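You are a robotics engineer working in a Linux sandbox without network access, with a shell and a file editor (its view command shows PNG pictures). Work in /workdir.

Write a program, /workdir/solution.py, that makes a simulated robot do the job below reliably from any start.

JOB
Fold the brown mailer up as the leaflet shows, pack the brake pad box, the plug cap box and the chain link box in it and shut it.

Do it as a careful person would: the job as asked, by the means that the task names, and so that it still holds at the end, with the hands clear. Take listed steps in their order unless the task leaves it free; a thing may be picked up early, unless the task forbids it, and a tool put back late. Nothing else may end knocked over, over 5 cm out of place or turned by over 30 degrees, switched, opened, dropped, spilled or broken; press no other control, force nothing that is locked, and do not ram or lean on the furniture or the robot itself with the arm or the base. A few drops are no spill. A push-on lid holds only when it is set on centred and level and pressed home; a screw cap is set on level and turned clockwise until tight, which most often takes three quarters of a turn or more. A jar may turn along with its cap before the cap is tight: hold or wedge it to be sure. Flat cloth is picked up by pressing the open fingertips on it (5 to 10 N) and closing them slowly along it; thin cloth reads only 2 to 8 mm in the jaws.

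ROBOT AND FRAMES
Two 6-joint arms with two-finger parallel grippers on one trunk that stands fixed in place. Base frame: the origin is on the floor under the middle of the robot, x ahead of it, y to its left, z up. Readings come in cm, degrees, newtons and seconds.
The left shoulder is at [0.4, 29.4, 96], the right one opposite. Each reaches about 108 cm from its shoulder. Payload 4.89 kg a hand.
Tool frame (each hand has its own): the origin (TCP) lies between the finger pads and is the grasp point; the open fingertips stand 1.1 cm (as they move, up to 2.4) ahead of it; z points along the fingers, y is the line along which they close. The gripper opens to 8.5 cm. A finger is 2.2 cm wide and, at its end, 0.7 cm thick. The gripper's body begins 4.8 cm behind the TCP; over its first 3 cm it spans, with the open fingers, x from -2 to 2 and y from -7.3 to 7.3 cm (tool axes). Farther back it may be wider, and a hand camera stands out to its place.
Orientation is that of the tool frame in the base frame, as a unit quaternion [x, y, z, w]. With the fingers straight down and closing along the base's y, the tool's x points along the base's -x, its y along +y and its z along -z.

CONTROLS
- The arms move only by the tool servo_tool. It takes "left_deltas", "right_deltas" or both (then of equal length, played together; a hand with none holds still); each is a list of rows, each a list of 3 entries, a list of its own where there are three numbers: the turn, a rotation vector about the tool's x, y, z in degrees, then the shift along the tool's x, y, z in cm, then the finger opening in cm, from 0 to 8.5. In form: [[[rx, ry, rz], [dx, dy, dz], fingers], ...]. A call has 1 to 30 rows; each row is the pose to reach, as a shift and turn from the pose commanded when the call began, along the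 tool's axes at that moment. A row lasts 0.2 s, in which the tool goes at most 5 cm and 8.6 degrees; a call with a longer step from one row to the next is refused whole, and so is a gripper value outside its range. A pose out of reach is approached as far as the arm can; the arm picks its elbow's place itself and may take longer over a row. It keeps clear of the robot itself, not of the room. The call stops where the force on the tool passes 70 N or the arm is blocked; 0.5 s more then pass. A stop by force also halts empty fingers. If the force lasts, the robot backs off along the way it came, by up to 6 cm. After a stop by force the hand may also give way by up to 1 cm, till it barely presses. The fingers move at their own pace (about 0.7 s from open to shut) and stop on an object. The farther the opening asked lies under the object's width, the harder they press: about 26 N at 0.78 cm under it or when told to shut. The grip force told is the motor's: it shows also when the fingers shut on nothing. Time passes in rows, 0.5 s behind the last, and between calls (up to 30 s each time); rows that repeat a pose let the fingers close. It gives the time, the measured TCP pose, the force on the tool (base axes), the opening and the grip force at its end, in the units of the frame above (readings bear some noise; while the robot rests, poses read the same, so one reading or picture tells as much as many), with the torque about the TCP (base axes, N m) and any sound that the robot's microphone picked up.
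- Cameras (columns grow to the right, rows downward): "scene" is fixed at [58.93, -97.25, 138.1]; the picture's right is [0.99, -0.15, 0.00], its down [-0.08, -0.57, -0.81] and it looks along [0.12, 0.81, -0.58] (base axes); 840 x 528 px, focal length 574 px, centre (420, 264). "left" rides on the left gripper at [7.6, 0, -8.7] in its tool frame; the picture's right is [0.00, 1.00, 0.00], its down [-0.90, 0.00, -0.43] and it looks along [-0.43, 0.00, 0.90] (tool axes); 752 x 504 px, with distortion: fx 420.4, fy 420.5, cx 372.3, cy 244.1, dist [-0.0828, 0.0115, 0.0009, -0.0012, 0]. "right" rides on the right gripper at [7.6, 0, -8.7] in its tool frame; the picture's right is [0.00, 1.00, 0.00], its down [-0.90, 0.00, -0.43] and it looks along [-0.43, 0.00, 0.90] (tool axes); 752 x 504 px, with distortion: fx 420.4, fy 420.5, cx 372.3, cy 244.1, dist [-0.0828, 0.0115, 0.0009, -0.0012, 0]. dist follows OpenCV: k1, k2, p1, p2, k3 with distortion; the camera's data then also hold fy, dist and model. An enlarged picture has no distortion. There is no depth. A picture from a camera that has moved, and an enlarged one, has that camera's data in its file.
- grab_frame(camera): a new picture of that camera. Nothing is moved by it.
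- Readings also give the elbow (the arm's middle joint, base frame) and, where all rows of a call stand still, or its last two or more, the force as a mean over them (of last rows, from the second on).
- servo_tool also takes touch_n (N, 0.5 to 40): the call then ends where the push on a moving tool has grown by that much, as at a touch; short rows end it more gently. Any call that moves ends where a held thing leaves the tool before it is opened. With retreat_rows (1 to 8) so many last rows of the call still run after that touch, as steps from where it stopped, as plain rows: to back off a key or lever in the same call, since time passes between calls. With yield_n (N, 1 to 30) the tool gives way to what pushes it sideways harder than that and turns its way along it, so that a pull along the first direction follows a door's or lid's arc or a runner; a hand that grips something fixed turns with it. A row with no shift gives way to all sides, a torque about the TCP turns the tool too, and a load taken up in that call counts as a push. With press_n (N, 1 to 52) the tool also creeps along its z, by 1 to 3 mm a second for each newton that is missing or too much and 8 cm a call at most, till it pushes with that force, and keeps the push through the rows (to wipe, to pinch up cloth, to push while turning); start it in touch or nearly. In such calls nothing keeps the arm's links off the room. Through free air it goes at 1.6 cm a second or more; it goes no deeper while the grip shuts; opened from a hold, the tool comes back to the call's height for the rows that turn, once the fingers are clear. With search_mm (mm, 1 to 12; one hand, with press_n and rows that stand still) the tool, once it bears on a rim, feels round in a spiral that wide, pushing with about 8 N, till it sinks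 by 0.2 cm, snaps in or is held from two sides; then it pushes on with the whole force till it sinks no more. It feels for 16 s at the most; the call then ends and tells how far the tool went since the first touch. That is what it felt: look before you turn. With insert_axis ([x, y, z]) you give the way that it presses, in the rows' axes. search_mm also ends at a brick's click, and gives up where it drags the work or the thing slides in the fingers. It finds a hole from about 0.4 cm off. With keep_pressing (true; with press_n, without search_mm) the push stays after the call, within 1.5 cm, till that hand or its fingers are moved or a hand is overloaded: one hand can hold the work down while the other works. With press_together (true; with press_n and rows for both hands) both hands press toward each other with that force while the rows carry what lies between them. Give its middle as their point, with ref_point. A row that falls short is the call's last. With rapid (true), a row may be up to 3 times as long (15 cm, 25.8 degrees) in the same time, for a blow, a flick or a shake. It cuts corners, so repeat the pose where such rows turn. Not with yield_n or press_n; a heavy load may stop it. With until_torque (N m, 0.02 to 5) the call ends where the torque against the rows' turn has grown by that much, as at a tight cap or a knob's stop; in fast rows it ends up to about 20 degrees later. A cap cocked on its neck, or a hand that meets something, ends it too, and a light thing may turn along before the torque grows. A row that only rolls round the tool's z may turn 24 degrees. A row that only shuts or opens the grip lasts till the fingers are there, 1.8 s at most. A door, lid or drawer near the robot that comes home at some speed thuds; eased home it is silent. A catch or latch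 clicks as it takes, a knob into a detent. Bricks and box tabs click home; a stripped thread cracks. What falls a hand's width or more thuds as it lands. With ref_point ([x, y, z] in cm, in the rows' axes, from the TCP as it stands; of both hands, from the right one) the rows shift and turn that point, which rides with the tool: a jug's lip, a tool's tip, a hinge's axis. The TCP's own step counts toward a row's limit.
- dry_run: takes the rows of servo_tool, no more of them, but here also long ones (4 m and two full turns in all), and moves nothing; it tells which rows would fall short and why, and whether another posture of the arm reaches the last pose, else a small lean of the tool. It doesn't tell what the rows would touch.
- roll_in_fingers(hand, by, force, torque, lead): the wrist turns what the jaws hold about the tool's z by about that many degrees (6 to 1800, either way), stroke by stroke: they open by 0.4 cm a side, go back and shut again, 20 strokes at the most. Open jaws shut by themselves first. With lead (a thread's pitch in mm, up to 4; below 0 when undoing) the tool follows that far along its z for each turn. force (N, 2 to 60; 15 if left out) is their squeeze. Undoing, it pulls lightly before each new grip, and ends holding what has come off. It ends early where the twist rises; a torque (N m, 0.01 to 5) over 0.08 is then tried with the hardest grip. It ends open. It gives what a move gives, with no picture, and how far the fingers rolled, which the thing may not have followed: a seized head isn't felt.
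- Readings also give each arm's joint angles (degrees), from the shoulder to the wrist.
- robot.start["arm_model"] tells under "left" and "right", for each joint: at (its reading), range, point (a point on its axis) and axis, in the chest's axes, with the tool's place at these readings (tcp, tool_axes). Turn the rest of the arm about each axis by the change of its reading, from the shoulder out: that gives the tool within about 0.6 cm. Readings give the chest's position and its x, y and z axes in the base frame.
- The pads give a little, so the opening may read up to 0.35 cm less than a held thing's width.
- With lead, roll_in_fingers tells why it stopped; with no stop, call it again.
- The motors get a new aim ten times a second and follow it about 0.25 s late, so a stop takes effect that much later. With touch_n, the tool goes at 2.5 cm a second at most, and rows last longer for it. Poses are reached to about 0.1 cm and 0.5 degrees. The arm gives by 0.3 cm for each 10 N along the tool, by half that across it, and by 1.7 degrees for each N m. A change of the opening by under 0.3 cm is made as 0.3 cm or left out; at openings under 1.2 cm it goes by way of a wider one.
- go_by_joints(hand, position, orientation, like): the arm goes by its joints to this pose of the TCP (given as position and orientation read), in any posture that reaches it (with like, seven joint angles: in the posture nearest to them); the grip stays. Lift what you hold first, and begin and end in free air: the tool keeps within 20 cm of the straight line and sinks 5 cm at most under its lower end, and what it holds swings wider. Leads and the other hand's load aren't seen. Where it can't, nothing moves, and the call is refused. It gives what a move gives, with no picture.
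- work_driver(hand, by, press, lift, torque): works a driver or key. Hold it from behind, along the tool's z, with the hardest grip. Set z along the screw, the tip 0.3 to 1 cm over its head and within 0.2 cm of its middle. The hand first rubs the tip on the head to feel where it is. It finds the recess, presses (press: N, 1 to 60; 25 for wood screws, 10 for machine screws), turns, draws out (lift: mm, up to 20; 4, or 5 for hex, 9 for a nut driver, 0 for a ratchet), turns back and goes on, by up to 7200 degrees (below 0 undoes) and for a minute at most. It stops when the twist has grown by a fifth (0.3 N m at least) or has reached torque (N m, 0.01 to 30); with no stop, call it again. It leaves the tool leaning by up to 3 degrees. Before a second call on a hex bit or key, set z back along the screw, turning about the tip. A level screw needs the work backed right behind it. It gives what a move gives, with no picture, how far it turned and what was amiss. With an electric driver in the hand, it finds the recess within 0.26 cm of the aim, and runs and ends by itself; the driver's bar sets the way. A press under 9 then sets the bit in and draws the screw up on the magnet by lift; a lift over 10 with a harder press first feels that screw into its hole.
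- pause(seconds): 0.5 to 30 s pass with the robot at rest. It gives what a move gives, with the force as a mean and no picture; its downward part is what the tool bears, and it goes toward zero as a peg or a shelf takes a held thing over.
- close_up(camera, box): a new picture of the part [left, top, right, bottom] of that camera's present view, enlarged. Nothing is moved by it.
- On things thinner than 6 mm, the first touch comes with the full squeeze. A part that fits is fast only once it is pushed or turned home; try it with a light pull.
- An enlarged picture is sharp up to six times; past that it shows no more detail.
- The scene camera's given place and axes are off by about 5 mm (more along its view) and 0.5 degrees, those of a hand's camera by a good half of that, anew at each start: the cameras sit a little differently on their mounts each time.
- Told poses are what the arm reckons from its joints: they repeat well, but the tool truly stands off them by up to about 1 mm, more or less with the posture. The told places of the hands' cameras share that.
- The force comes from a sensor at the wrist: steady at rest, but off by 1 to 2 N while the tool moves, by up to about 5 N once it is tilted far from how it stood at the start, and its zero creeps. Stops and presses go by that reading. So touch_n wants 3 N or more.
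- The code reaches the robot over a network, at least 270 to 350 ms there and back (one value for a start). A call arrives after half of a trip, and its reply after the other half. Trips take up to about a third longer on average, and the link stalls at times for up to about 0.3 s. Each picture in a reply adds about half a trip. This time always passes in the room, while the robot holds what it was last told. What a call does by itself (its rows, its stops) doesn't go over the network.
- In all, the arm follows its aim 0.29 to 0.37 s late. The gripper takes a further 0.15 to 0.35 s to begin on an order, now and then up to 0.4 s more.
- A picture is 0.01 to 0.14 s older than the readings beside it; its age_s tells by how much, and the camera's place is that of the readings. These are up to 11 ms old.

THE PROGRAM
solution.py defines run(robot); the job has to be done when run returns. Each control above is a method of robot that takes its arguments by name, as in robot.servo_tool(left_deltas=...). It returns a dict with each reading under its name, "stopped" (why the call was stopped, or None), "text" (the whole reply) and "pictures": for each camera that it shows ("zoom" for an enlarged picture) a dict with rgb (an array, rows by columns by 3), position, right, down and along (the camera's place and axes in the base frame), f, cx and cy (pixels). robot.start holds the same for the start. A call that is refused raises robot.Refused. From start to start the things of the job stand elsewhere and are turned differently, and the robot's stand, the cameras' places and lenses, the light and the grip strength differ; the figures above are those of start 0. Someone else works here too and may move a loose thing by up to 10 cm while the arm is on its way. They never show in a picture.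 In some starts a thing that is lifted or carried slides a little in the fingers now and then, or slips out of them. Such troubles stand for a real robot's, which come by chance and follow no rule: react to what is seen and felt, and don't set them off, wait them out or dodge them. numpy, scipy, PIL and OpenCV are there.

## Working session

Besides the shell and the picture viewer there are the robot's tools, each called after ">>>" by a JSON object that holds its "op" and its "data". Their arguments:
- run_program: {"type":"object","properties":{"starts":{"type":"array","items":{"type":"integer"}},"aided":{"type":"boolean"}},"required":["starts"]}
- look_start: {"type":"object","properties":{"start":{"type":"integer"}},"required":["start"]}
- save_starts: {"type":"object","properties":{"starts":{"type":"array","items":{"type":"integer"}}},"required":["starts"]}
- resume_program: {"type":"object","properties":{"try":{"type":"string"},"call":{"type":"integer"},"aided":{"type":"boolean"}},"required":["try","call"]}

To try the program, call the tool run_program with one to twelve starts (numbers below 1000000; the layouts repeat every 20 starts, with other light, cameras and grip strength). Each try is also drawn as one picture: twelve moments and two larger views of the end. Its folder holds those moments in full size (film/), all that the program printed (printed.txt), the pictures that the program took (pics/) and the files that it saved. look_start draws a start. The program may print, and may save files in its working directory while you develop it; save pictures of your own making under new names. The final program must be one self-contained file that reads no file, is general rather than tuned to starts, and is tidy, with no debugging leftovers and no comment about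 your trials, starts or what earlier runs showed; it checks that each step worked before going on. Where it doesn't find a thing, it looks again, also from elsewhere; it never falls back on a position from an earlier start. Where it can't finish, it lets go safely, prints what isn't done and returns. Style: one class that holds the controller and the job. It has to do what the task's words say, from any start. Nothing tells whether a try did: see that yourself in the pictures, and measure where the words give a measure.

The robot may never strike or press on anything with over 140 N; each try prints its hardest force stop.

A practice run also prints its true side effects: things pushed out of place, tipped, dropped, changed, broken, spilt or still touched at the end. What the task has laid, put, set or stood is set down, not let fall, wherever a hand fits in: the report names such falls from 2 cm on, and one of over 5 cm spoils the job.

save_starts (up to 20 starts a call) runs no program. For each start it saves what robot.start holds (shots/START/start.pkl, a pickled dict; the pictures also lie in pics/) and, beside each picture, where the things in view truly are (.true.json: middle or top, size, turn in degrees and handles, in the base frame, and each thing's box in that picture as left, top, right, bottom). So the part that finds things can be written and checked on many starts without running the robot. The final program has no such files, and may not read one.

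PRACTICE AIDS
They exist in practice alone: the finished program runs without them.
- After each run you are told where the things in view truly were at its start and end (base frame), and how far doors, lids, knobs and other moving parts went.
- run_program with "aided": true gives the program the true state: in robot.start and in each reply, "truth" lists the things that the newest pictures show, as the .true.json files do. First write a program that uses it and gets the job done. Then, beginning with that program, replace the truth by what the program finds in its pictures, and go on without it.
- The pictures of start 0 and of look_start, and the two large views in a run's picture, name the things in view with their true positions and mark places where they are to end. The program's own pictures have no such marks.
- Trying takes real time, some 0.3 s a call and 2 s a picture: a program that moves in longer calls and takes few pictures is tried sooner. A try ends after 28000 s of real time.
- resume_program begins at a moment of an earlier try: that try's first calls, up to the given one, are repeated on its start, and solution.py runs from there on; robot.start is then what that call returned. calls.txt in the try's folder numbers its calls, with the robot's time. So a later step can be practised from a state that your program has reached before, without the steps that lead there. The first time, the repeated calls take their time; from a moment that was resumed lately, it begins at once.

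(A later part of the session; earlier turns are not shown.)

>>> {"op": "run_program", "data": {"starts": [300,301,302,303,304,305,306,307,308,309,310,311]}}

```text
start 300: the program ran to its end; ended at 681 s after 222 calls; force stops 0; side effects: none; picture: runs/062_start300/film.png
truly, at the start (base frame, cm): brown mailer middle [69.5, -22.0, 74.1], turned -84.0 degrees; brake pad box middle [76.5, 21.7, 74.8], turned -166.0 degrees; brown mailer inside top [69.9, -22.0, 74.3], turned -84.0 degrees; plug cap box middle [84.8, -41.6, 74.8], turned 152.0 degrees; chain link box middle [70.9, -52.4, 74.8], turned 132.0 degrees; brown mailer right front ear middle [62.1, -34.4, 74.1], turned to -0.0 degrees (shut 90.0, open 0.0); brown mailer left inner wall middle [67.4, -2.4, 74.1], turned to 0.0 degrees (shut 90.0, open 0.0); brown mailer right inner wall middle [71.7, -41.6, 74.1], turned to 0.0 degrees (shut 90.0, open 0.0); brown mailer left wall top middle [67.8, -5.9, 74.1], turned to 0.0 degrees (shut 90.0, open 0.0); brown mailer right wall top middle [71.3, -38.1, 74.1], turned to 0.0 degrees (shut 90.0, open 0.0); brown mailer left front ear middle [59.6, -11.5, 74.1], turned to -0.0 degrees (shut 90.0, open 0.0); brown mailer right outer wall middle [70.9, -34.5, 74.1], turned to -0.0 degrees (shut 90.0, open 0.0); brown mailer left outer wall middle [68.2, -9.5, 74.1], turned to -0.0 degrees (shut 90.0, open 0.0); brown mailer front wall middle [60.7, -23.0, 74.1], turned to 0.0 degrees (shut 90.0, open 0.0); brown mailer left back ear middle [77.0, -9.6, 74.1], turned to 0.0 degrees (shut 90.0, open 0.0); brown mailer right back ear middle [79.5, -32.5, 74.1], turned to 0.0 degrees (shut 90.0, open 0.0)
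truly, at the end (base frame, cm): brown mailer middle [65.6, -0.2, 74.1], turned -89.0 degrees; brake pad box middle [66.1, 2.1, 75.1], turned 180.0 degrees; brown mailer inside top [66.0, -0.2, 74.3], turned -89.0 degrees; plug cap box middle [65.8, -3.3, 75.1], turned -180.0 degrees; chain link box middle [65.9, 1.9, 76.8], turned -180.0 degrees; brown mailer right wall top middle [65.7, -9.2, 80.6], turned to 91.9 degrees (shut 90.0, open 0.0); brown mailer left wall top middle [65.5, 8.8, 80.6], turned to 91.7 degrees (shut 90.0, open 0.0); brown mailer right outer wall middle [65.7, -9.5, 77.4], turned to 89.6 degrees (shut 90.0, open 0.0); brown mailer left outer wall middle [65.5, 9.2, 77.4], turned to 89.6 degrees (shut 90.0, open 0.0); brown mailer right inner wall middle [65.7, -8.8, 77.4], turned to 87.5 degrees (shut 90.0, open 0.0)
truly, parts that move: brown mailer right front ear turns from 90 (shut) to 0 (open) degrees: -0 at the start, -61.3 to 170 on the way, 89.5 at the end; brown mailer left inner wall turns from 90 (shut) to 0 (open) degrees: 0 at the start, 0 to 110.3 on the way, 87.6 at the end; brown mailer right inner wall turns from 90 (shut) to 0 (open) degrees: 0 at the start, 0 to 108.6 on the way, 87.5 at the end; brown mailer left wall top turns from 90 (shut) to 0 (open) degrees: 0 at the start, -0.5 to 96.3 on the way, 91.7 at the end; brown mailer right wall top turns from 90 (shut) to 0 (open) degrees: 0 at the start, 0 to 99.2 on the way, 91.9 at the end; brown mailer left front ear turns from 90 (shut) to 0 (open) degrees: -0 at the start, -61.3 to 167 on the way, 89.5 at the end; brown mailer right outer wall turns from 90 (shut) to 0 (open) degrees: -0 at the start, -0 to 90.3 on the way, 89.6 at the end; brown mailer left outer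 wall turns from 90 (shut) to 0 (open) degrees: -0 at the start, -0 to 90.4 on the way, 89.6 at the end
The mailer is folded, packed and shut.

start 301: the program ran to its end; ended at 675 s after 221 calls; force stops 0; side effects: none; picture: runs/062_start301/film.png
truly, at the start (base frame, cm): brown mailer middle [71.9, 2.9, 74.1], turned -75.0 degrees; brake pad box middle [75.5, 36.8, 74.8], turned 22.0 degrees; brown mailer inside top [72.2, 3.0, 74.3], turned -75.0 degrees; plug cap box middle [90.7, -15.2, 74.8], turned 104.0 degrees; chain link box middle [66.3, -41.6, 74.8], turned 131.0 degrees; brown mailer left inner wall middle [66.8, 21.9, 74.1], turned to 0.0 degrees (shut 90.0, open 0.0); brown mailer left wall top middle [67.7, 18.5, 74.1], turned to 0.0 degrees (shut 90.0, open 0.0); brown mailer left front ear middle [60.4, 11.7, 74.1], turned to -0.0 degrees (shut 90.0, open 0.0); brown mailer left outer wall middle [68.6, 15.1, 74.1], turned to -0.0 degrees (shut 90.0, open 0.0); brown mailer left back ear middle [77.4, 16.2, 74.1], turned to 0.0 degrees (shut 90.0, open 0.0); brown mailer front wall middle [63.3, 0.6, 74.1], turned to 0.0 degrees (shut 90.0, open 0.0); brown mailer right inner wall middle [76.9, -16.2, 74.1], turned to 0.0 degrees (shut 90.0, open 0.0); brown mailer right wall top middle [76.0, -12.8, 74.1], turned to 0.0 degrees (shut 90.0, open 0.0); brown mailer right front ear middle [66.3, -10.5, 74.1], turned to -0.0 degrees (shut 90.0, open 0.0); brown mailer back wall middle [80.5, 5.2, 74.1], turned to -0.0 degrees (shut 90.0, open 0.0); brown mailer left lid wing middle [86.2, 17.7, 74.1], turned to 0.0 degrees (shut 90.0, open 0.0)
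truly, at the end (base frame, cm): brown mailer middle [65.8, -0.1, 74.1], turned -89.0 degrees; brake pad box middle [66.0, 2.2, 75.1], turned 1.0 degrees; brown mailer inside top [66.2, -0.1, 74.3], turned -89.0 degrees; plug cap box middle [65.7, -3.1, 75.1], turned 1.0 degrees; chain link box middle [65.8, 2.1, 76.8], turned -180.0 degrees; brown mailer right wall top middle [65.9, -9.1, 80.6], turned to 91.5 degrees (shut 90.0, open 0.0); brown mailer left wall top middle [65.6, 8.9, 80.6], turned to 91.8 degrees (shut 90.0, open 0.0); brown mailer right outer wall middle [65.9, -9.4, 77.4], turned to 89.6 degrees (shut 90.0, open 0.0); brown mailer left outer wall middle [65.6, 9.3, 77.4], turned to 89.6 degrees (shut 90.0, open 0.0); brown mailer right inner wall middle [65.9, -8.7, 77.4], turned to 87.9 degrees (shut 90.0, open 0.0)
truly, parts that move: brown mailer left inner wall turns from 90 (shut) to 0 (open) degrees: 0 at the start, 0 to 109.7 on the way, 87.5 at the end; brown mailer left wall top turns from 90 (shut) to 0 (open) degrees: 0 at the start, -0.6 to 93.2 on the way, 91.8 at the end; brown mailer left front ear turns from 90 (shut) to 0 (open) degrees: -0 at the start, -62.2 to 168.5 on the way, 89.5 at the end; brown mailer left outer wall turns from 90 (shut) to 0 (open) degrees: -0 at the start, -0 to 90.4 on the way, 89.6 at the end; brown mailer left back ear turns from 90 (shut) to 0 (open) degrees: 0 at the start, -34.3 to 172 on the way, 89.5 at the end; brown mailer front wall turns from 90 (shut) to 0 (open) degrees: 0 at the start, -0.4 to 156.6 on the way, 89.2 at the end; brown mailer right inner wall turns from 90 (shut) to 0 (open) degrees: 0 at the start, 0 to 109.1 on the way, 87.9 at the end; brown mailer right wall top turns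 from 90 (shut) to 0 (open) degrees: 0 at the start, 0 to 99.3 on the way, 91.5 at the end
The mailer is folded, packed and shut.

start 302: the program ran to its end; ended at 699 s after 239 calls; force stops 0; side effects: none; picture: runs/062_start302/film.png
truly, at the start (base frame, cm): brown mailer middle [72.8, -5.0, 74.1], turned -79.0 degrees; brake pad box middle [84.8, 25.2, 74.8], turned -146.0 degrees; brown mailer inside top [73.2, -4.9, 74.3], turned -79.0 degrees; plug cap box middle [67.4, -26.5, 74.8], turned 16.0 degrees; chain link box middle [78.5, -34.9, 74.8], turned 121.0 degrees; brown mailer right inner wall middle [76.4, -24.3, 74.1], turned to 0.0 degrees (shut 90.0, open 0.0); brown mailer right wall top middle [75.8, -20.9, 74.1], turned to 0.0 degrees (shut 90.0, open 0.0); brown mailer left front ear middle [62.1, 4.7, 74.1], turned to -0.0 degrees (shut 90.0, open 0.0); brown mailer right front ear middle [66.3, -17.9, 74.1], turned to -0.0 degrees (shut 90.0, open 0.0); brown mailer left inner wall middle [69.2, 14.4, 74.1], turned to 0.0 degrees (shut 90.0, open 0.0); brown mailer left wall top middle [69.9, 10.9, 74.1], turned to 0.0 degrees (shut 90.0, open 0.0); brown mailer right outer wall middle [75.1, -17.4, 74.1], turned to -0.0 degrees (shut 90.0, open 0.0); brown mailer left outer wall middle [70.5, 7.4, 74.1], turned to -0.0 degrees (shut 90.0, open 0.0); brown mailer front wall middle [64.1, -6.6, 74.1], turned to 0.0 degrees (shut 90.0, open 0.0); brown mailer right back ear middle [83.5, -14.7, 74.1], turned to 0.0 degrees (shut 90.0, open 0.0); brown mailer left back ear middle [79.3, 7.9, 74.1], turned to 0.0 degrees (shut 90.0, open 0.0)
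truly, at the end (base frame, cm): brown mailer middle [70.7, 0.0, 74.1], turned -90.0 degrees; brake pad box middle [70.6, 2.6, 75.1], turned -179.0 degrees; brown mailer inside top [71.1, 0.0, 74.3], turned -90.0 degrees; plug cap box middle [70.9, -3.1, 75.1], turned 1.0 degrees; chain link box middle [70.9, 2.0, 76.8], turned -180.0 degrees; brown mailer right wall top middle [70.7, -9.1, 80.7], turned to 88.2 degrees (shut 90.0, open 0.0); brown mailer left wall top middle [70.6, 9.0, 80.7], turned to 89.5 degrees (shut 90.0, open 0.0)
truly, parts that move: brown mailer right inner wall turns from 90 (shut) to 0 (open) degrees: 0 at the start, 0 to 109.3 on the way, 91.2 at the end; brown mailer right wall top turns from 90 (shut) to 0 (open) degrees: 0 at the start, 0 to 99.2 on the way, 88.2 at the end; brown mailer left front ear turns from 90 (shut) to 0 (open) degrees: -0 at the start, -61.1 to 164.9 on the way, 89.5 at the end; brown mailer right front ear turns from 90 (shut) to 0 (open) degrees: -0 at the start, -61.1 to 168.7 on the way, 89.5 at the end; brown mailer left inner wall turns from 90 (shut) to 0 (open) degrees: 0 at the start, 0 to 109.5 on the way, 89.8 at the end; brown mailer left wall top turns from 90 (shut) to 0 (open) degrees: 0 at the start, -0.7 to 90.5 on the way, 89.5 at the end; brown mailer right outer wall turns from 90 (shut) to 0 (open) degrees: -0 at the start, -0 to 90.2 on the way, 89.6 at the end; brown mailer left outer wall turns from 90 (shut) to 0 (open) degrees: -0 at the start, -0 to 90.5 on the way, 89.6 at the end
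The mailer is folded, packed and shut.

start 303: the program ran to its end; ended at 723 s after 251 calls; force stops 0; side effects: none; picture: runs/062_start303/film.png
truly, at the start (base frame, cm): brown mailer middle [74.2, -2.4, 74.1], turned -96.0 degrees; brake pad box middle [87.7, 17.4, 74.8], turned 177.0 degrees; brown mailer inside top [74.6, -2.4, 74.3], turned -96.0 degrees; plug cap box middle [69.0, -43.1, 74.8], turned 94.0 degrees; chain link box middle [88.5, -26.1, 74.8], turned 97.0 degrees; brown mailer left front ear middle [66.7, 10.0, 74.1], turned to -0.0 degrees (shut 90.0, open 0.0); brown mailer right inner wall middle [72.1, -22.0, 74.1], turned to 0.0 degrees (shut 90.0, open 0.0); brown mailer front wall middle [65.4, -1.4, 74.1], turned to 0.0 degrees (shut 90.0, open 0.0); brown mailer right wall top middle [72.5, -18.5, 74.1], turned to 0.0 degrees (shut 90.0, open 0.0); brown mailer left outer wall middle [75.5, 10.1, 74.1], turned to -0.0 degrees (shut 90.0, open 0.0); brown mailer left wall top middle [75.9, 13.7, 74.1], turned to 0.0 degrees (shut 90.0, open 0.0); brown mailer left inner wall middle [76.3, 17.2, 74.1], turned to 0.0 degrees (shut 90.0, open 0.0); brown mailer right front ear middle [64.3, -12.9, 74.1], turned to -0.0 degrees (shut 90.0, open 0.0); brown mailer right outer wall middle [72.9, -14.9, 74.1], turned to -0.0 degrees (shut 90.0, open 0.0); brown mailer right back ear middle [81.7, -14.8, 74.1], turned to 0.0 degrees (shut 90.0, open 0.0)
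truly, at the end (base frame, cm): brown mailer middle [65.8, 0.0, 74.1], turned -90.0 degrees; brake pad box middle [66.3, 1.9, 75.1], turned 180.0 degrees; brown mailer inside top [66.2, 0.0, 74.3], turned -90.0 degrees; plug cap box middle [66.3, -3.2, 75.1], turned 180.0 degrees; chain link box middle [66.3, 1.8, 76.8], turned 0.0 degrees; brown mailer right wall top middle [65.8, -9.1, 80.6], turned to 92.2 degrees (shut 90.0, open 0.0); brown mailer left wall top middle [65.7, 9.0, 80.6], turned to 93.4 degrees (shut 90.0, open 0.0); brown mailer right outer wall middle [65.8, -9.4, 77.4], turned to 89.6 degrees (shut 90.0, open 0.0); brown mailer left outer wall middle [65.7, 9.3, 77.4], turned to 89.6 degrees (shut 90.0, open 0.0); brown mailer right inner wall middle [65.8, -8.7, 77.4], turned to 87.2 degrees (shut 90.0, open 0.0); brown mailer left inner wall middle [65.7, 8.6, 77.4], turned to 86.0 degrees (shut 90.0, open 0.0)
truly, parts that move: brown mailer left front ear turns from 90 (shut) to 0 (open) degrees: -0 at the start, -66 to 163.2 on the way, 89.5 at the end; brown mailer right inner wall turns from 90 (shut) to 0 (open) degrees: 0 at the start, 0 to 107.7 on the way, 87.2 at the end; brown mailer front wall turns from 90 (shut) to 0 (open) degrees: 0 at the start, 0 to 157.8 on the way, 89.2 at the end; brown mailer right wall top turns from 90 (shut) to 0 (open) degrees: 0 at the start, 0 to 99.2 on the way, 92.2 at the end; brown mailer left outer wall turns from 90 (shut) to 0 (open) degrees: -0 at the start, -0 to 90.4 on the way, 89.6 at the end; brown mailer left wall top turns from 90 (shut) to 0 (open) degrees: 0 at the start, -0.7 to 99 on the way, 93.4 at the end; brown mailer left inner wall turns from 90 (shut) to 0 (open) degrees: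 0 at the start, 0 to 107.9 on the way, 86 at the end; brown mailer right front ear turns from 90 (shut) to 0 (open) degrees: -0 at the start, -66 to 164.5 on the way, 89.5 at the end
The mailer is folded, packed and shut.

start 304: the program ran to its end; ended at 683 s after 226 calls; force stops 0; side effects: none; picture: runs/062_start304/film.png
truly, at the start (base frame, cm): brown mailer middle [80.2, -3.6, 74.1], turned 9.0 degrees; brake pad box middle [78.7, 40.6, 74.8], turned -93.0 degrees; brown mailer inside top [80.2, -3.2, 74.3], turned 9.0 degrees; plug cap box middle [77.3, -34.6, 74.8], turned -133.0 degrees; chain link box middle [65.3, -19.5, 74.8], turned 131.0 degrees; brown mailer left lid wing middle [67.0, 12.2, 74.1], turned to 0.0 degrees (shut 90.0, open 0.0); brown mailer tuck flap middle [76.1, 22.1, 74.1], turned to -0.0 degrees (shut 90.0, open 0.0); brown mailer lid middle [77.4, 13.9, 74.1], turned to -0.0 degrees (shut 90.0, open 0.0); brown mailer left back ear middle [67.5, 3.3, 74.1], turned to 0.0 degrees (shut 90.0, open 0.0); brown mailer left front ear middle [70.3, -14.0, 74.1], turned to -0.0 degrees (shut 90.0, open 0.0); brown mailer left inner wall middle [60.8, -6.7, 74.1], turned to 0.0 degrees (shut 90.0, open 0.0); brown mailer left wall top middle [64.3, -6.1, 74.1], turned to -0.0 degrees (shut 90.0, open 0.0); brown mailer back wall middle [78.8, 5.3, 74.1], turned to -0.0 degrees (shut 90.0, open 0.0); brown mailer left outer wall middle [67.8, -5.5, 74.1], turned to -0.0 degrees (shut 90.0, open 0.0); brown mailer right lid wing middle [87.9, 15.6, 74.1], turned to 0.0 degrees (shut 90.0, open 0.0); brown mailer front wall middle [81.7, -12.3, 74.1], turned to 0.0 degrees (shut 90.0, open 0.0)
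truly, at the end (base frame, cm): brown mailer middle [65.8, -0.2, 74.1], turned -90.0 degrees; brake pad box middle [66.0, 2.4, 75.1], turned -180.0 degrees; brown mailer inside top [66.2, -0.2, 74.3], turned -90.0 degrees; plug cap box middle [66.0, -3.3, 75.1], turned -180.0 degrees; chain link box middle [66.0, 2.0, 76.8], turned -179.0 degrees; brown mailer right wall top middle [65.9, -9.2, 80.6], turned to 91.9 degrees (shut 90.0, open 0.0); brown mailer left wall top middle [65.8, 8.9, 80.6], turned to 92.1 degrees (shut 90.0, open 0.0); brown mailer right outer wall middle [65.9, -9.5, 77.4], turned to 89.6 degrees (shut 90.0, open 0.0); brown mailer left outer wall middle [65.8, 9.2, 77.4], turned to 89.6 degrees (shut 90.0, open 0.0); brown mailer right inner wall middle [65.9, -8.8, 77.4], turned to 87.5 degrees (shut 90.0, open 0.0)
truly, parts that move: brown mailer left lid wing turns from 90 (shut) to 0 (open) degrees: 0 at the start, 0 to 172 on the way, 93.7 at the end; brown mailer tuck flap turns from 90 (shut) to 0 (open) degrees: -0 at the start, -0 to 114.3 on the way, 89.3 at the end; brown mailer lid turns from 90 (shut) to 0 (open) degrees: -0 at the start, -1.3 to 90.4 on the way, 90.4 at the end; brown mailer left back ear turns from 90 (shut) to 0 (open) degrees: 0 at the start, -32.8 to 172 on the way, 89.5 at the end; brown mailer left front ear turns from 90 (shut) to 0 (open) degrees: -0 at the start, -64.2 to 166.3 on the way, 89.5 at the end; brown mailer left inner wall turns from 90 (shut) to 0 (open) degrees: 0 at the start, 0 to 104.8 on the way, 87.3 at the end; brown mailer left wall top turns from 90 (shut) to 0 (open) degrees: -0 at the start, -0.6 to 92.8 on the way, 92.1 at the end; brown mailer back wall turns from 90 (shut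) to 0 (open) degrees: -0 at the start, -0.5 to 151 on the way, 91.2 at the end
The mailer is folded, packed and shut.

start 305: the program ran to its end; ended at 736 s after 253 calls; force stops 0; side effects: none; picture: runs/062_start305/film.png
truly, at the start (base frame, cm): brown mailer middle [75.9, -15.3, 74.1], turned -102.0 degrees; brake pad box middle [67.9, 19.9, 74.8], turned 34.0 degrees; brown mailer inside top [76.3, -15.4, 74.3], turned -102.0 degrees; plug cap box middle [62.0, -38.7, 74.8], turned -77.0 degrees; chain link box middle [83.0, -47.6, 74.8], turned 168.0 degrees; brown mailer left front ear middle [69.6, -2.3, 74.1], turned to -0.0 degrees (shut 90.0, open 0.0); brown mailer left wall top middle [79.1, 0.6, 74.1], turned to 0.0 degrees (shut 90.0, open 0.0); brown mailer left inner wall middle [79.8, 4.0, 74.1], turned to 0.0 degrees (shut 90.0, open 0.0); brown mailer left outer wall middle [78.4, -2.9, 74.1], turned to -0.0 degrees (shut 90.0, open 0.0); brown mailer front wall middle [67.2, -13.5, 74.1], turned to 0.0 degrees (shut 90.0, open 0.0); brown mailer left back ear middle [86.8, -5.8, 74.1], turned to 0.0 degrees (shut 90.0, open 0.0); brown mailer right front ear middle [65.0, -24.8, 74.1], turned to -0.0 degrees (shut 90.0, open 0.0); brown mailer right inner wall middle [71.9, -34.6, 74.1], turned to 0.0 degrees (shut 90.0, open 0.0); brown mailer right wall top middle [72.6, -31.1, 74.1], turned to 0.0 degrees (shut 90.0, open 0.0); brown mailer right outer wall middle [73.3, -27.6, 74.1], turned to -0.0 degrees (shut 90.0, open 0.0); brown mailer back wall middle [84.6, -17.1, 74.1], turned to -0.0 degrees (shut 90.0, open 0.0)
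truly, at the end (base frame, cm): brown mailer middle [66.3, -0.2, 74.1], turned -90.0 degrees; brake pad box middle [66.1, 2.6, 75.1], turned 0.0 degrees; brown mailer inside top [66.7, -0.2, 74.3], turned -90.0 degrees; plug cap box middle [66.3, -3.1, 75.1], turned 0.0 degrees; chain link box middle [66.6, 2.0, 76.8], turned -180.0 degrees; brown mailer right wall top middle [66.4, -9.2, 80.6], turned to 92.4 degrees (shut 90.0, open 0.0); brown mailer left wall top middle [66.3, 8.8, 80.6], turned to 92.7 degrees (shut 90.0, open 0.0); brown mailer right outer wall middle [66.4, -9.5, 77.4], turned to 89.6 degrees (shut 90.0, open 0.0); brown mailer left outer wall middle [66.3, 9.2, 77.4], turned to 89.6 degrees (shut 90.0, open 0.0); brown mailer right inner wall middle [66.4, -8.8, 77.4], turned to 87.0 degrees (shut 90.0, open 0.0)
truly, parts that move: brown mailer left front ear turns from 90 (shut) to 0 (open) degrees: -0 at the start, -64.3 to 167.2 on the way, 89.5 at the end; brown mailer left wall top turns from 90 (shut) to 0 (open) degrees: 0 at the start, -0.5 to 94.1 on the way, 92.7 at the end; brown mailer left inner wall turns from 90 (shut) to 0 (open) degrees: 0 at the start, 0 to 110.4 on the way, 86.6 at the end; brown mailer left outer wall turns from 90 (shut) to 0 (open) degrees: -0 at the start, -0 to 90.4 on the way, 89.6 at the end; brown mailer front wall turns from 90 (shut) to 0 (open) degrees: 0 at the start, -0.6 to 157.3 on the way, 89.2 at the end; brown mailer left back ear turns from 90 (shut) to 0 (open) degrees: 0 at the start, -32.2 to 172 on the way, 89.5 at the end; brown mailer right front ear turns from 90 (shut) to 0 (open) degrees: -0 at the start, -64.3 to 166.4 on the way, 89.5 at the end; brown mailer right inner wall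 turns from 90 (shut) to 0 (open) degrees: 0 at the start, 0 to 108.4 on the way, 87 at the end
The mailer is folded, packed and shut.

start 306: the program ran to its end; ended at 696 s after 240 calls; force stops 0; side effects: none; picture: runs/062_start306/film.png
truly, at the start (base frame, cm): brown mailer middle [78.3, -1.8, 74.1], turned -51.0 degrees; brake pad box middle [76.2, 30.8, 74.8], turned -10.0 degrees; brown mailer inside top [78.6, -1.5, 74.3], turned -51.0 degrees; plug cap box middle [72.0, -24.6, 74.8], turned 1.0 degrees; chain link box middle [87.7, -30.7, 74.8], turned -102.0 degrees; brown mailer left inner wall middle [66.0, 13.7, 74.1], turned to -0.0 degrees (shut 90.0, open 0.0); brown mailer left wall top middle [68.2, 10.9, 74.1], turned to -0.0 degrees (shut 90.0, open 0.0); brown mailer left outer wall middle [70.4, 8.1, 74.1], turned to -0.0 degrees (shut 90.0, open 0.0); brown mailer left front ear middle [64.3, 1.8, 74.1], turned to -0.0 degrees (shut 90.0, open 0.0); brown mailer left back ear middle [78.0, 12.7, 74.1], turned to 0.0 degrees (shut 90.0, open 0.0); brown mailer right front ear middle [78.6, -16.2, 74.1], turned to -0.0 degrees (shut 90.0, open 0.0); brown mailer left lid wing middle [85.5, 17.6, 74.1], turned to 0.0 degrees (shut 90.0, open 0.0); brown mailer front wall middle [71.4, -7.3, 74.1], turned to 0.0 degrees (shut 90.0, open 0.0)
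truly, at the end (base frame, cm): brown mailer middle [71.0, 0.0, 74.1], turned -90.0 degrees; brake pad box middle [71.2, 2.5, 75.1], turned 1.0 degrees; brown mailer inside top [71.4, 0.0, 74.3], turned -90.0 degrees; plug cap box middle [71.2, -3.2, 75.1], turned 0.0 degrees; chain link box middle [71.2, 2.0, 76.8], turned -180.0 degrees; brown mailer right wall top middle [71.0, -9.1, 80.6], turned to 92.5 degrees (shut 90.0, open 0.0); brown mailer left wall top middle [70.9, 9.0, 80.7], turned to 87.7 degrees (shut 90.0, open 0.0)
truly, parts that move: brown mailer left inner wall turns from 90 (shut) to 0 (open) degrees: -0 at the start, -0 to 110.8 on the way, 91.7 at the end; brown mailer left wall top turns from 90 (shut) to 0 (open) degrees: -0 at the start, -0.5 to 90.9 on the way, 87.7 at the end; brown mailer left outer wall turns from 90 (shut) to 0 (open) degrees: -0 at the start, -0 to 90.4 on the way, 89.6 at the end; brown mailer left front ear turns from 90 (shut) to 0 (open) degrees: -0 at the start, -60.5 to 167.8 on the way, 89.5 at the end; brown mailer left back ear turns from 90 (shut) to 0 (open) degrees: 0 at the start, -33.5 to 172 on the way, 89.5 at the end; brown mailer right front ear turns from 90 (shut) to 0 (open) degrees: -0 at the start, -60.5 to 169.3 on the way, 89.5 at the end; brown mailer left lid wing turns from 90 (shut) to 0 (open) degrees: 0 at the start, 0 to 172 on the way, 94.6 at the end; brown mailer front wall turns from 90 (shut) to 0 (open) degrees: 0 at the start, -0.2 to 156.2 on the way, 89.2 at the end
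The mailer is folded, packed and shut.

start 307: the program ran to its end; ended at 676 s after 234 calls; force stops 0; side effects: none; picture: runs/062_start307/film.png
truly, at the start (base frame, cm): brown mailer middle [76.2, -3.5, 74.1], turned -55.0 degrees; brake pad box middle [93.7, 36.3, 74.8], turned 123.0 degrees; brown mailer inside top [76.5, -3.3, 74.3], turned -55.0 degrees; plug cap box middle [72.7, -27.9, 74.8], turned 140.0 degrees; chain link box middle [101.1, -21.8, 74.8], turned -175.0 degrees; brown mailer right front ear middle [75.6, -17.9, 74.1], turned to -0.0 degrees (shut 90.0, open 0.0); brown mailer left inner wall middle [64.8, 12.6, 74.1], turned to 0.0 degrees (shut 90.0, open 0.0); brown mailer front wall middle [68.9, -8.6, 74.1], turned to 0.0 degrees (shut 90.0, open 0.0); brown mailer left wall top middle [66.9, 9.8, 74.1], turned to 0.0 degrees (shut 90.0, open 0.0); brown mailer left outer wall middle [68.9, 6.8, 74.1], turned to -0.0 degrees (shut 90.0, open 0.0); brown mailer left front ear middle [62.4, 0.9, 74.1], turned to -0.0 degrees (shut 90.0, open 0.0); brown mailer right outer wall middle [83.4, -13.8, 74.1], turned to -0.0 degrees (shut 90.0, open 0.0); brown mailer right wall top middle [85.5, -16.7, 74.1], turned to 0.0 degrees (shut 90.0, open 0.0); brown mailer left back ear middle [76.7, 11.0, 74.1], turned to 0.0 degrees (shut 90.0, open 0.0); brown mailer right inner wall middle [87.5, -19.6, 74.1], turned to 0.0 degrees (shut 90.0, open 0.0)
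truly, at the end (base frame, cm): brown mailer middle [70.8, 0.0, 74.1], turned -89.0 degrees; brake pad box middle [70.8, 2.5, 75.1], turned 180.0 degrees; brown mailer inside top [71.2, 0.0, 74.3], turned -89.0 degrees; plug cap box middle [71.3, -3.2, 75.1], turned -180.0 degrees; chain link box middle [71.3, 2.0, 76.8], turned -180.0 degrees; brown mailer left wall top middle [70.7, 9.0, 80.7], turned to 89.3 degrees (shut 90.0, open 0.0); brown mailer right wall top middle [70.9, -9.0, 80.6], turned to 92.0 degrees (shut 90.0, open 0.0)
truly, parts that move: brown mailer right front ear turns from 90 (shut) to 0 (open) degrees: -0 at the start, -56.2 to 171.3 on the way, 89.5 at the end; brown mailer left inner wall turns from 90 (shut) to 0 (open) degrees: 0 at the start, 0 to 110.6 on the way, 90.1 at the end; brown mailer front wall turns from 90 (shut) to 0 (open) degrees: 0 at the start, -0.1 to 154.1 on the way, 89.2 at the end; brown mailer left wall top turns from 90 (shut) to 0 (open) degrees: 0 at the start, -0.5 to 90.2 on the way, 89.3 at the end; brown mailer left outer wall turns from 90 (shut) to 0 (open) degrees: -0 at the start, -0 to 90.4 on the way, 89.6 at the end; brown mailer left front ear turns from 90 (shut) to 0 (open) degrees: -0 at the start, -56.2 to 168 on the way, 89.5 at the end; brown mailer right outer wall turns from 90 (shut) to 0 (open) degrees: -0 at the start, -0 to 90.3 on the way, 89.6 at the end; brown mailer right wall top turns from 90 (shut) to 0 (open) degrees: 0 at the start, 0 to 99.2 on the way, 92 at the end
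The mailer is folded, packed and shut.

start 308: the program ran to its end; ended at 685 s after 229 calls; force stops 0; side effects: none; picture: runs/062_start308/film.png
truly, at the start (base frame, cm): brown mailer middle [78.9, -4.2, 74.1], turned -49.0 degrees; brake pad box middle [75.5, 31.3, 74.8], turned 15.0 degrees; brown mailer inside top [79.2, -3.9, 74.3], turned -49.0 degrees; plug cap box middle [81.9, -29.2, 74.8], turned 93.0 degrees; chain link box middle [91.9, -34.6, 74.8], turned 154.0 degrees; brown mailer left inner wall middle [66.0, 10.7, 74.1], turned to -0.0 degrees (shut 90.0, open 0.0); brown mailer left wall top middle [68.3, 8.1, 74.1], turned to -0.0 degrees (shut 90.0, open 0.0); brown mailer left front ear middle [64.7, -1.2, 74.1], turned to -0.0 degrees (shut 90.0, open 0.0); brown mailer left outer wall middle [70.6, 5.3, 74.1], turned to -0.0 degrees (shut 90.0, open 0.0); brown mailer left back ear middle [78.0, 10.2, 74.1], turned to 0.0 degrees (shut 90.0, open 0.0); brown mailer front wall middle [72.1, -10.0, 74.1], turned to 0.0 degrees (shut 90.0, open 0.0); brown mailer left lid wing middle [85.3, 15.4, 74.1], turned to 0.0 degrees (shut 90.0, open 0.0); brown mailer back wall middle [85.6, 1.6, 74.1], turned to -0.0 degrees (shut 90.0, open 0.0)
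truly, at the end (base frame, cm): brown mailer middle [71.1, -0.2, 74.1], turned -89.0 degrees; brake pad box middle [70.9, 2.7, 75.1], turned 1.0 degrees; brown mailer inside top [71.5, -0.2, 74.3], turned -89.0 degrees; plug cap box middle [71.1, -3.1, 75.1], turned 1.0 degrees; chain link box middle [71.1, 2.0, 76.8], turned -179.0 degrees; brown mailer right wall top middle [71.2, -9.2, 80.7], turned to 87.1 degrees (shut 90.0, open 0.0); brown mailer left wall top middle [71.0, 8.9, 80.6], turned to 93.3 degrees (shut 90.0, open 0.0)
truly, parts that move: brown mailer left inner wall turns from 90 (shut) to 0 (open) degrees: -0 at the start, -0 to 100.4 on the way, 86.1 at the end; brown mailer left wall top turns from 90 (shut) to 0 (open) degrees: -0 at the start, -0.5 to 94.5 on the way, 93.3 at the end; brown mailer left front ear turns from 90 (shut) to 0 (open) degrees: -0 at the start, -56.9 to 169 on the way, 89.5 at the end; brown mailer left outer wall turns from 90 (shut) to 0 (open) degrees: -0 at the start, -0 to 90.3 on the way, 89.6 at the end; brown mailer left back ear turns from 90 (shut) to 0 (open) degrees: 0 at the start, -32.7 to 172 on the way, 89.5 at the end; brown mailer front wall turns from 90 (shut) to 0 (open) degrees: 0 at the start, -0.3 to 155.1 on the way, 89.2 at the end; brown mailer left lid wing turns from 90 (shut) to 0 (open) degrees: 0 at the start, 0 to 172 on the way, 94 at the end; brown mailer back wall turns from 90 (shut) to 0 (open) degrees: -0 at the start, -0.8 to 150.9 on the way, 91.2 at the end
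The mailer is folded, packed and shut.

start 309: the program ran to its end; ended at 690 s after 235 calls; force stops 0; side effects: none; picture: runs/062_start309/film.png
truly, at the start (base frame, cm): brown mailer middle [72.3, -11.1, 74.1], turned -89.0 degrees; brake pad box middle [83.0, 23.7, 74.8], turned 144.0 degrees; brown mailer inside top [72.7, -11.1, 74.3], turned -89.0 degrees; plug cap box middle [98.9, -36.7, 74.8], turned 36.0 degrees; chain link box middle [69.7, -45.1, 74.8], turned 106.0 degrees; brown mailer left inner wall middle [72.2, 8.7, 74.1], turned to 0.0 degrees (shut 90.0, open 0.0); brown mailer left front ear middle [63.5, 0.4, 74.1], turned to -0.0 degrees (shut 90.0, open 0.0); brown mailer left wall top middle [72.2, 5.1, 74.1], turned to 0.0 degrees (shut 90.0, open 0.0); brown mailer left outer wall middle [72.2, 1.5, 74.1], turned to -0.0 degrees (shut 90.0, open 0.0); brown mailer left back ear middle [81.0, 0.5, 74.1], turned to 0.0 degrees (shut 90.0, open 0.0); brown mailer front wall middle [63.5, -11.1, 74.1], turned to -0.0 degrees (shut 90.0, open 0.0); brown mailer right inner wall middle [72.5, -30.8, 74.1], turned to 0.0 degrees (shut 90.0, open 0.0); brown mailer right wall top middle [72.5, -27.2, 74.1], turned to 0.0 degrees (shut 90.0, open 0.0); brown mailer back wall middle [81.3, -11.0, 74.1], turned to -0.0 degrees (shut 90.0, open 0.0); brown mailer right front ear middle [63.7, -22.6, 74.1], turned to -0.0 degrees (shut 90.0, open 0.0); brown mailer left lid wing middle [89.9, -0.3, 74.1], turned to 0.0 degrees (shut 90.0, open 0.0)
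truly, at the end (base frame, cm): brown mailer middle [71.0, -0.1, 74.1], turned -90.0 degrees; brake pad box middle [70.9, 2.5, 75.1], turned 180.0 degrees; brown mailer inside top [71.4, -0.1, 74.3], turned -90.0 degrees; plug cap box middle [70.8, -3.2, 75.1], turned 0.0 degrees; chain link box middle [70.9, 2.0, 76.8], turned 180.0 degrees; brown mailer right wall top middle [71.0, -9.1, 80.6], turned to 92.5 degrees (shut 90.0, open 0.0); brown mailer left wall top middle [71.0, 8.9, 80.7], turned to 89.2 degrees (shut 90.0, open 0.0)
truly, parts that move: brown mailer left inner wall turns from 90 (shut) to 0 (open) degrees: 0 at the start, 0 to 110.1 on the way, 90.2 at the end; brown mailer left front ear turns from 90 (shut) to 0 (open) degrees: -0 at the start, -64.1 to 165.8 on the way, 89.5 at the end; brown mailer left wall top turns from 90 (shut) to 0 (open) degrees: 0 at the start, -0.6 to 90.2 on the way, 89.2 at the end; brown mailer left outer wall turns from 90 (shut) to 0 (open) degrees: -0 at the start, -0 to 90.4 on the way, 89.6 at the end; brown mailer left back ear turns from 90 (shut) to 0 (open) degrees: 0 at the start, -30.5 to 172 on the way, 89.5 at the end; brown mailer front wall turns from 90 (shut) to 0 (open) degrees: -0 at the start, -0 to 157.2 on the way, 89.2 at the end; brown mailer right inner wall turns from 90 (shut) to 0 (open) degrees: 0 at the start, 0 to 108.6 on the way, 86.9 at the end; brown mailer right wall top turns from 90 (shut) to 0 (open) degrees: 0 at the start, 0 to 99 on the way, 92.5 at the end
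The mailer is folded, packed and shut.

start 310: the program ran to its end; ended at 717 s after 243 calls; force stops 0; side effects: none; picture: runs/062_start310/film.png
truly, at the start (base frame, cm): brown mailer middle [73.4, -7.2, 74.1], turned -109.0 degrees; brake pad box middle [85.8, 28.5, 74.8], turned 21.0 degrees; brown mailer inside top [73.8, -7.3, 74.3], turned -109.0 degrees; plug cap box middle [77.4, -32.8, 74.8], turned -32.0 degrees; chain link box middle [86.6, -28.6, 74.8], turned 155.0 degrees; brown mailer right inner wall middle [67.1, -25.9, 74.1], turned to 0.0 degrees (shut 90.0, open 0.0); brown mailer left front ear middle [68.7, 6.5, 74.1], turned to -0.0 degrees (shut 90.0, open 0.0); brown mailer right wall top middle [68.2, -22.5, 74.1], turned to 0.0 degrees (shut 90.0, open 0.0); brown mailer front wall middle [65.0, -4.4, 74.1], turned to 0.0 degrees (shut 90.0, open 0.0); brown mailer right outer wall middle [69.4, -19.1, 74.1], turned to -0.0 degrees (shut 90.0, open 0.0); brown mailer right back ear middle [78.0, -20.9, 74.1], turned to 0.0 degrees (shut 90.0, open 0.0); brown mailer left outer wall middle [77.4, 4.8, 74.1], turned to -0.0 degrees (shut 90.0, open 0.0); brown mailer left wall top middle [78.5, 8.2, 74.1], turned to 0.0 degrees (shut 90.0, open 0.0); brown mailer left inner wall middle [79.7, 11.5, 74.1], turned to 0.0 degrees (shut 90.0, open 0.0); brown mailer right front ear middle [61.4, -15.3, 74.1], turned to -0.0 degrees (shut 90.0, open 0.0); brown mailer right lid wing middle [86.7, -22.9, 74.1], turned to 0.0 degrees (shut 90.0, open 0.0)
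truly, at the end (base frame, cm): brown mailer middle [66.0, -0.1, 74.1], turned -90.0 degrees; brake pad box middle [66.3, 2.4, 75.1], turned 1.0 degrees; brown mailer inside top [66.4, -0.1, 74.3], turned -90.0 degrees; plug cap box middle [66.4, -3.3, 75.1], turned 0.0 degrees; chain link box middle [66.5, 1.9, 76.8], turned 180.0 degrees; brown mailer right wall top middle [66.0, -9.1, 80.6], turned to 92.6 degrees (shut 90.0, open 0.0); brown mailer left wall top middle [65.9, 8.9, 80.6], turned to 92.1 degrees (shut 90.0, open 0.0); brown mailer right outer wall middle [66.0, -9.5, 77.4], turned to 89.6 degrees (shut 90.0, open 0.0); brown mailer left outer wall middle [65.9, 9.3, 77.4], turned to 89.6 degrees (shut 90.0, open 0.0); brown mailer right inner wall middle [66.0, -8.7, 77.4], turned to 86.8 degrees (shut 90.0, open 0.0)
truly, parts that move: brown mailer right inner wall turns from 90 (shut) to 0 (open) degrees: 0 at the start, 0 to 109.9 on the way, 86.8 at the end; brown mailer left front ear turns from 90 (shut) to 0 (open) degrees: -0 at the start, -65.1 to 167 on the way, 89.5 at the end; brown mailer right wall top turns from 90 (shut) to 0 (open) degrees: 0 at the start, 0 to 98.9 on the way, 92.6 at the end; brown mailer front wall turns from 90 (shut) to 0 (open) degrees: 0 at the start, 0 to 157.5 on the way, 89.2 at the end; brown mailer right outer wall turns from 90 (shut) to 0 (open) degrees: -0 at the start, -0 to 90.3 on the way, 89.6 at the end; brown mailer right back ear turns from 90 (shut) to 0 (open) degrees: 0 at the start, -32.8 to 172 on the way, 89.5 at the end; brown mailer left outer wall turns from 90 (shut) to 0 (open) degrees: -0 at the start, -0 to 90.4 on the way, 89.6 at the end; brown mailer left wall top turns from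 90 (shut) to 0 (open) degrees: 0 at the start, -0.5 to 93.2 on the way, 92.1 at the end
The mailer is folded, packed and shut.

start 311: the program ran to its end; ended at 700 s after 234 calls; force stops 0; side effects: none; picture: runs/062_start311/film.png
truly, at the start (base frame, cm): brown mailer middle [80.5, 16.2, 74.1], turned -172.0 degrees; brake pad box middle [80.5, 36.4, 74.8], turned 16.0 degrees; brown mailer inside top [80.6, 15.8, 74.3], turned -172.0 degrees; plug cap box middle [64.8, -14.5, 74.8], turned -91.0 degrees; chain link box middle [90.0, -25.4, 74.8], turned -92.0 degrees; brown mailer right lid wing middle [72.3, -2.7, 74.1], turned to 0.0 degrees (shut 90.0, open 0.0); brown mailer tuck flap middle [83.9, -9.6, 74.1], turned to -0.0 degrees (shut 90.0, open 0.0); brown mailer right front ear middle [68.0, 23.3, 74.1], turned to -0.0 degrees (shut 90.0, open 0.0); brown mailer lid middle [82.8, -1.3, 74.1], turned to -0.0 degrees (shut 90.0, open 0.0); brown mailer right back ear middle [70.3, 6.0, 74.1], turned to 0.0 degrees (shut 90.0, open 0.0); brown mailer right inner wall middle [61.0, 13.6, 74.1], turned to 0.0 degrees (shut 90.0, open 0.0); brown mailer right wall top middle [64.5, 14.0, 74.1], turned to 0.0 degrees (shut 90.0, open 0.0); brown mailer right outer wall middle [68.0, 14.5, 74.1], turned to -0.0 degrees (shut 90.0, open 0.0); brown mailer front wall middle [79.3, 25.0, 74.1], turned to 0.0 degrees (shut 90.0, open 0.0); brown mailer back wall middle [81.7, 7.3, 74.1], turned to -0.0 degrees (shut 90.0, open 0.0)
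truly, at the end (base frame, cm): brown mailer middle [66.0, -0.1, 74.1], turned -90.0 degrees; brake pad box middle [65.8, 2.5, 75.1], turned 1.0 degrees; brown mailer inside top [66.4, -0.1, 74.3], turned -90.0 degrees; plug cap box middle [66.6, -3.2, 75.1], turned -180.0 degrees; chain link box middle [66.5, 2.0, 76.8], turned -180.0 degrees; brown mailer right wall top middle [66.0, -9.2, 80.7], turned to 89.9 degrees (shut 90.0, open 0.0); brown mailer left wall top middle [65.9, 8.9, 80.6], turned to 92.2 degrees (shut 90.0, open 0.0); brown mailer right outer wall middle [66.0, -9.5, 77.4], turned to 89.6 degrees (shut 90.0, open 0.0); brown mailer left outer wall middle [65.9, 9.2, 77.4], turned to 89.6 degrees (shut 90.0, open 0.0); brown mailer right inner wall middle [66.0, -8.8, 77.5], turned to 89.5 degrees (shut 90.0, open 0.0)
truly, parts that move: brown mailer right lid wing turns from 90 (shut) to 0 (open) degrees: 0 at the start, 0 to 172 on the way, 97.6 at the end; brown mailer tuck flap turns from 90 (shut) to 0 (open) degrees: -0 at the start, -0 to 114 on the way, 89.8 at the end; brown mailer right front ear turns from 90 (shut) to 0 (open) degrees: -0 at the start, -58 to 168.9 on the way, 89.5 at the end; brown mailer lid turns from 90 (shut) to 0 (open) degrees: -0 at the start, -1.3 to 89.9 on the way, 89.9 at the end; brown mailer right back ear turns from 90 (shut) to 0 (open) degrees: 0 at the start, -32.6 to 170.6 on the way, 89.5 at the end; brown mailer right inner wall turns from 90 (shut) to 0 (open) degrees: 0 at the start, 0 to 108.2 on the way, 89.5 at the end; brown mailer right wall top turns from 90 (shut) to 0 (open) degrees: 0 at the start, 0 to 99.2 on the way, 89.9 at the end; brown mailer right outer wall turns from 90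 (shut) to 0 (open) degrees: -0 at the start, -0 to 90.2 on the way, 89.6 at the end
The mailer is folded, packed and shut.
```

```bash
cd /workdir && cat > ends.py <<'E'
import cv2,glob,numpy as np,sys
ims=[]
for d in sorted(glob.glob(f'runs/{sys.argv[1]}_*')):
    f=sorted(glob.glob(d+'/pics/*right.png'))[-1]
    im=cv2.imread(f)[40:400,130:620]; im=cv2.resize(im,(392,288),interpolation=cv2.INTER_AREA)
    im=(255*(im/255.)**0.75).astype(np.uint8)
    cv2.putText(im,d.split('start')[1],(4,18),0,0.6,(0,255,255),2); ims.append(im)
while len(ims)%4: ims.append(ims[0]*0)
cv2.imwrite('tmp/s.png',np.vstack([np.hstack(ims[i:i+4]) for i in range(0,len(ims),4)]))
E
python3 ends.py 062; cat runs/062*/printed.txt | sort | uniq -c
```

```text
     12 The mailer is folded, packed and shut.
```

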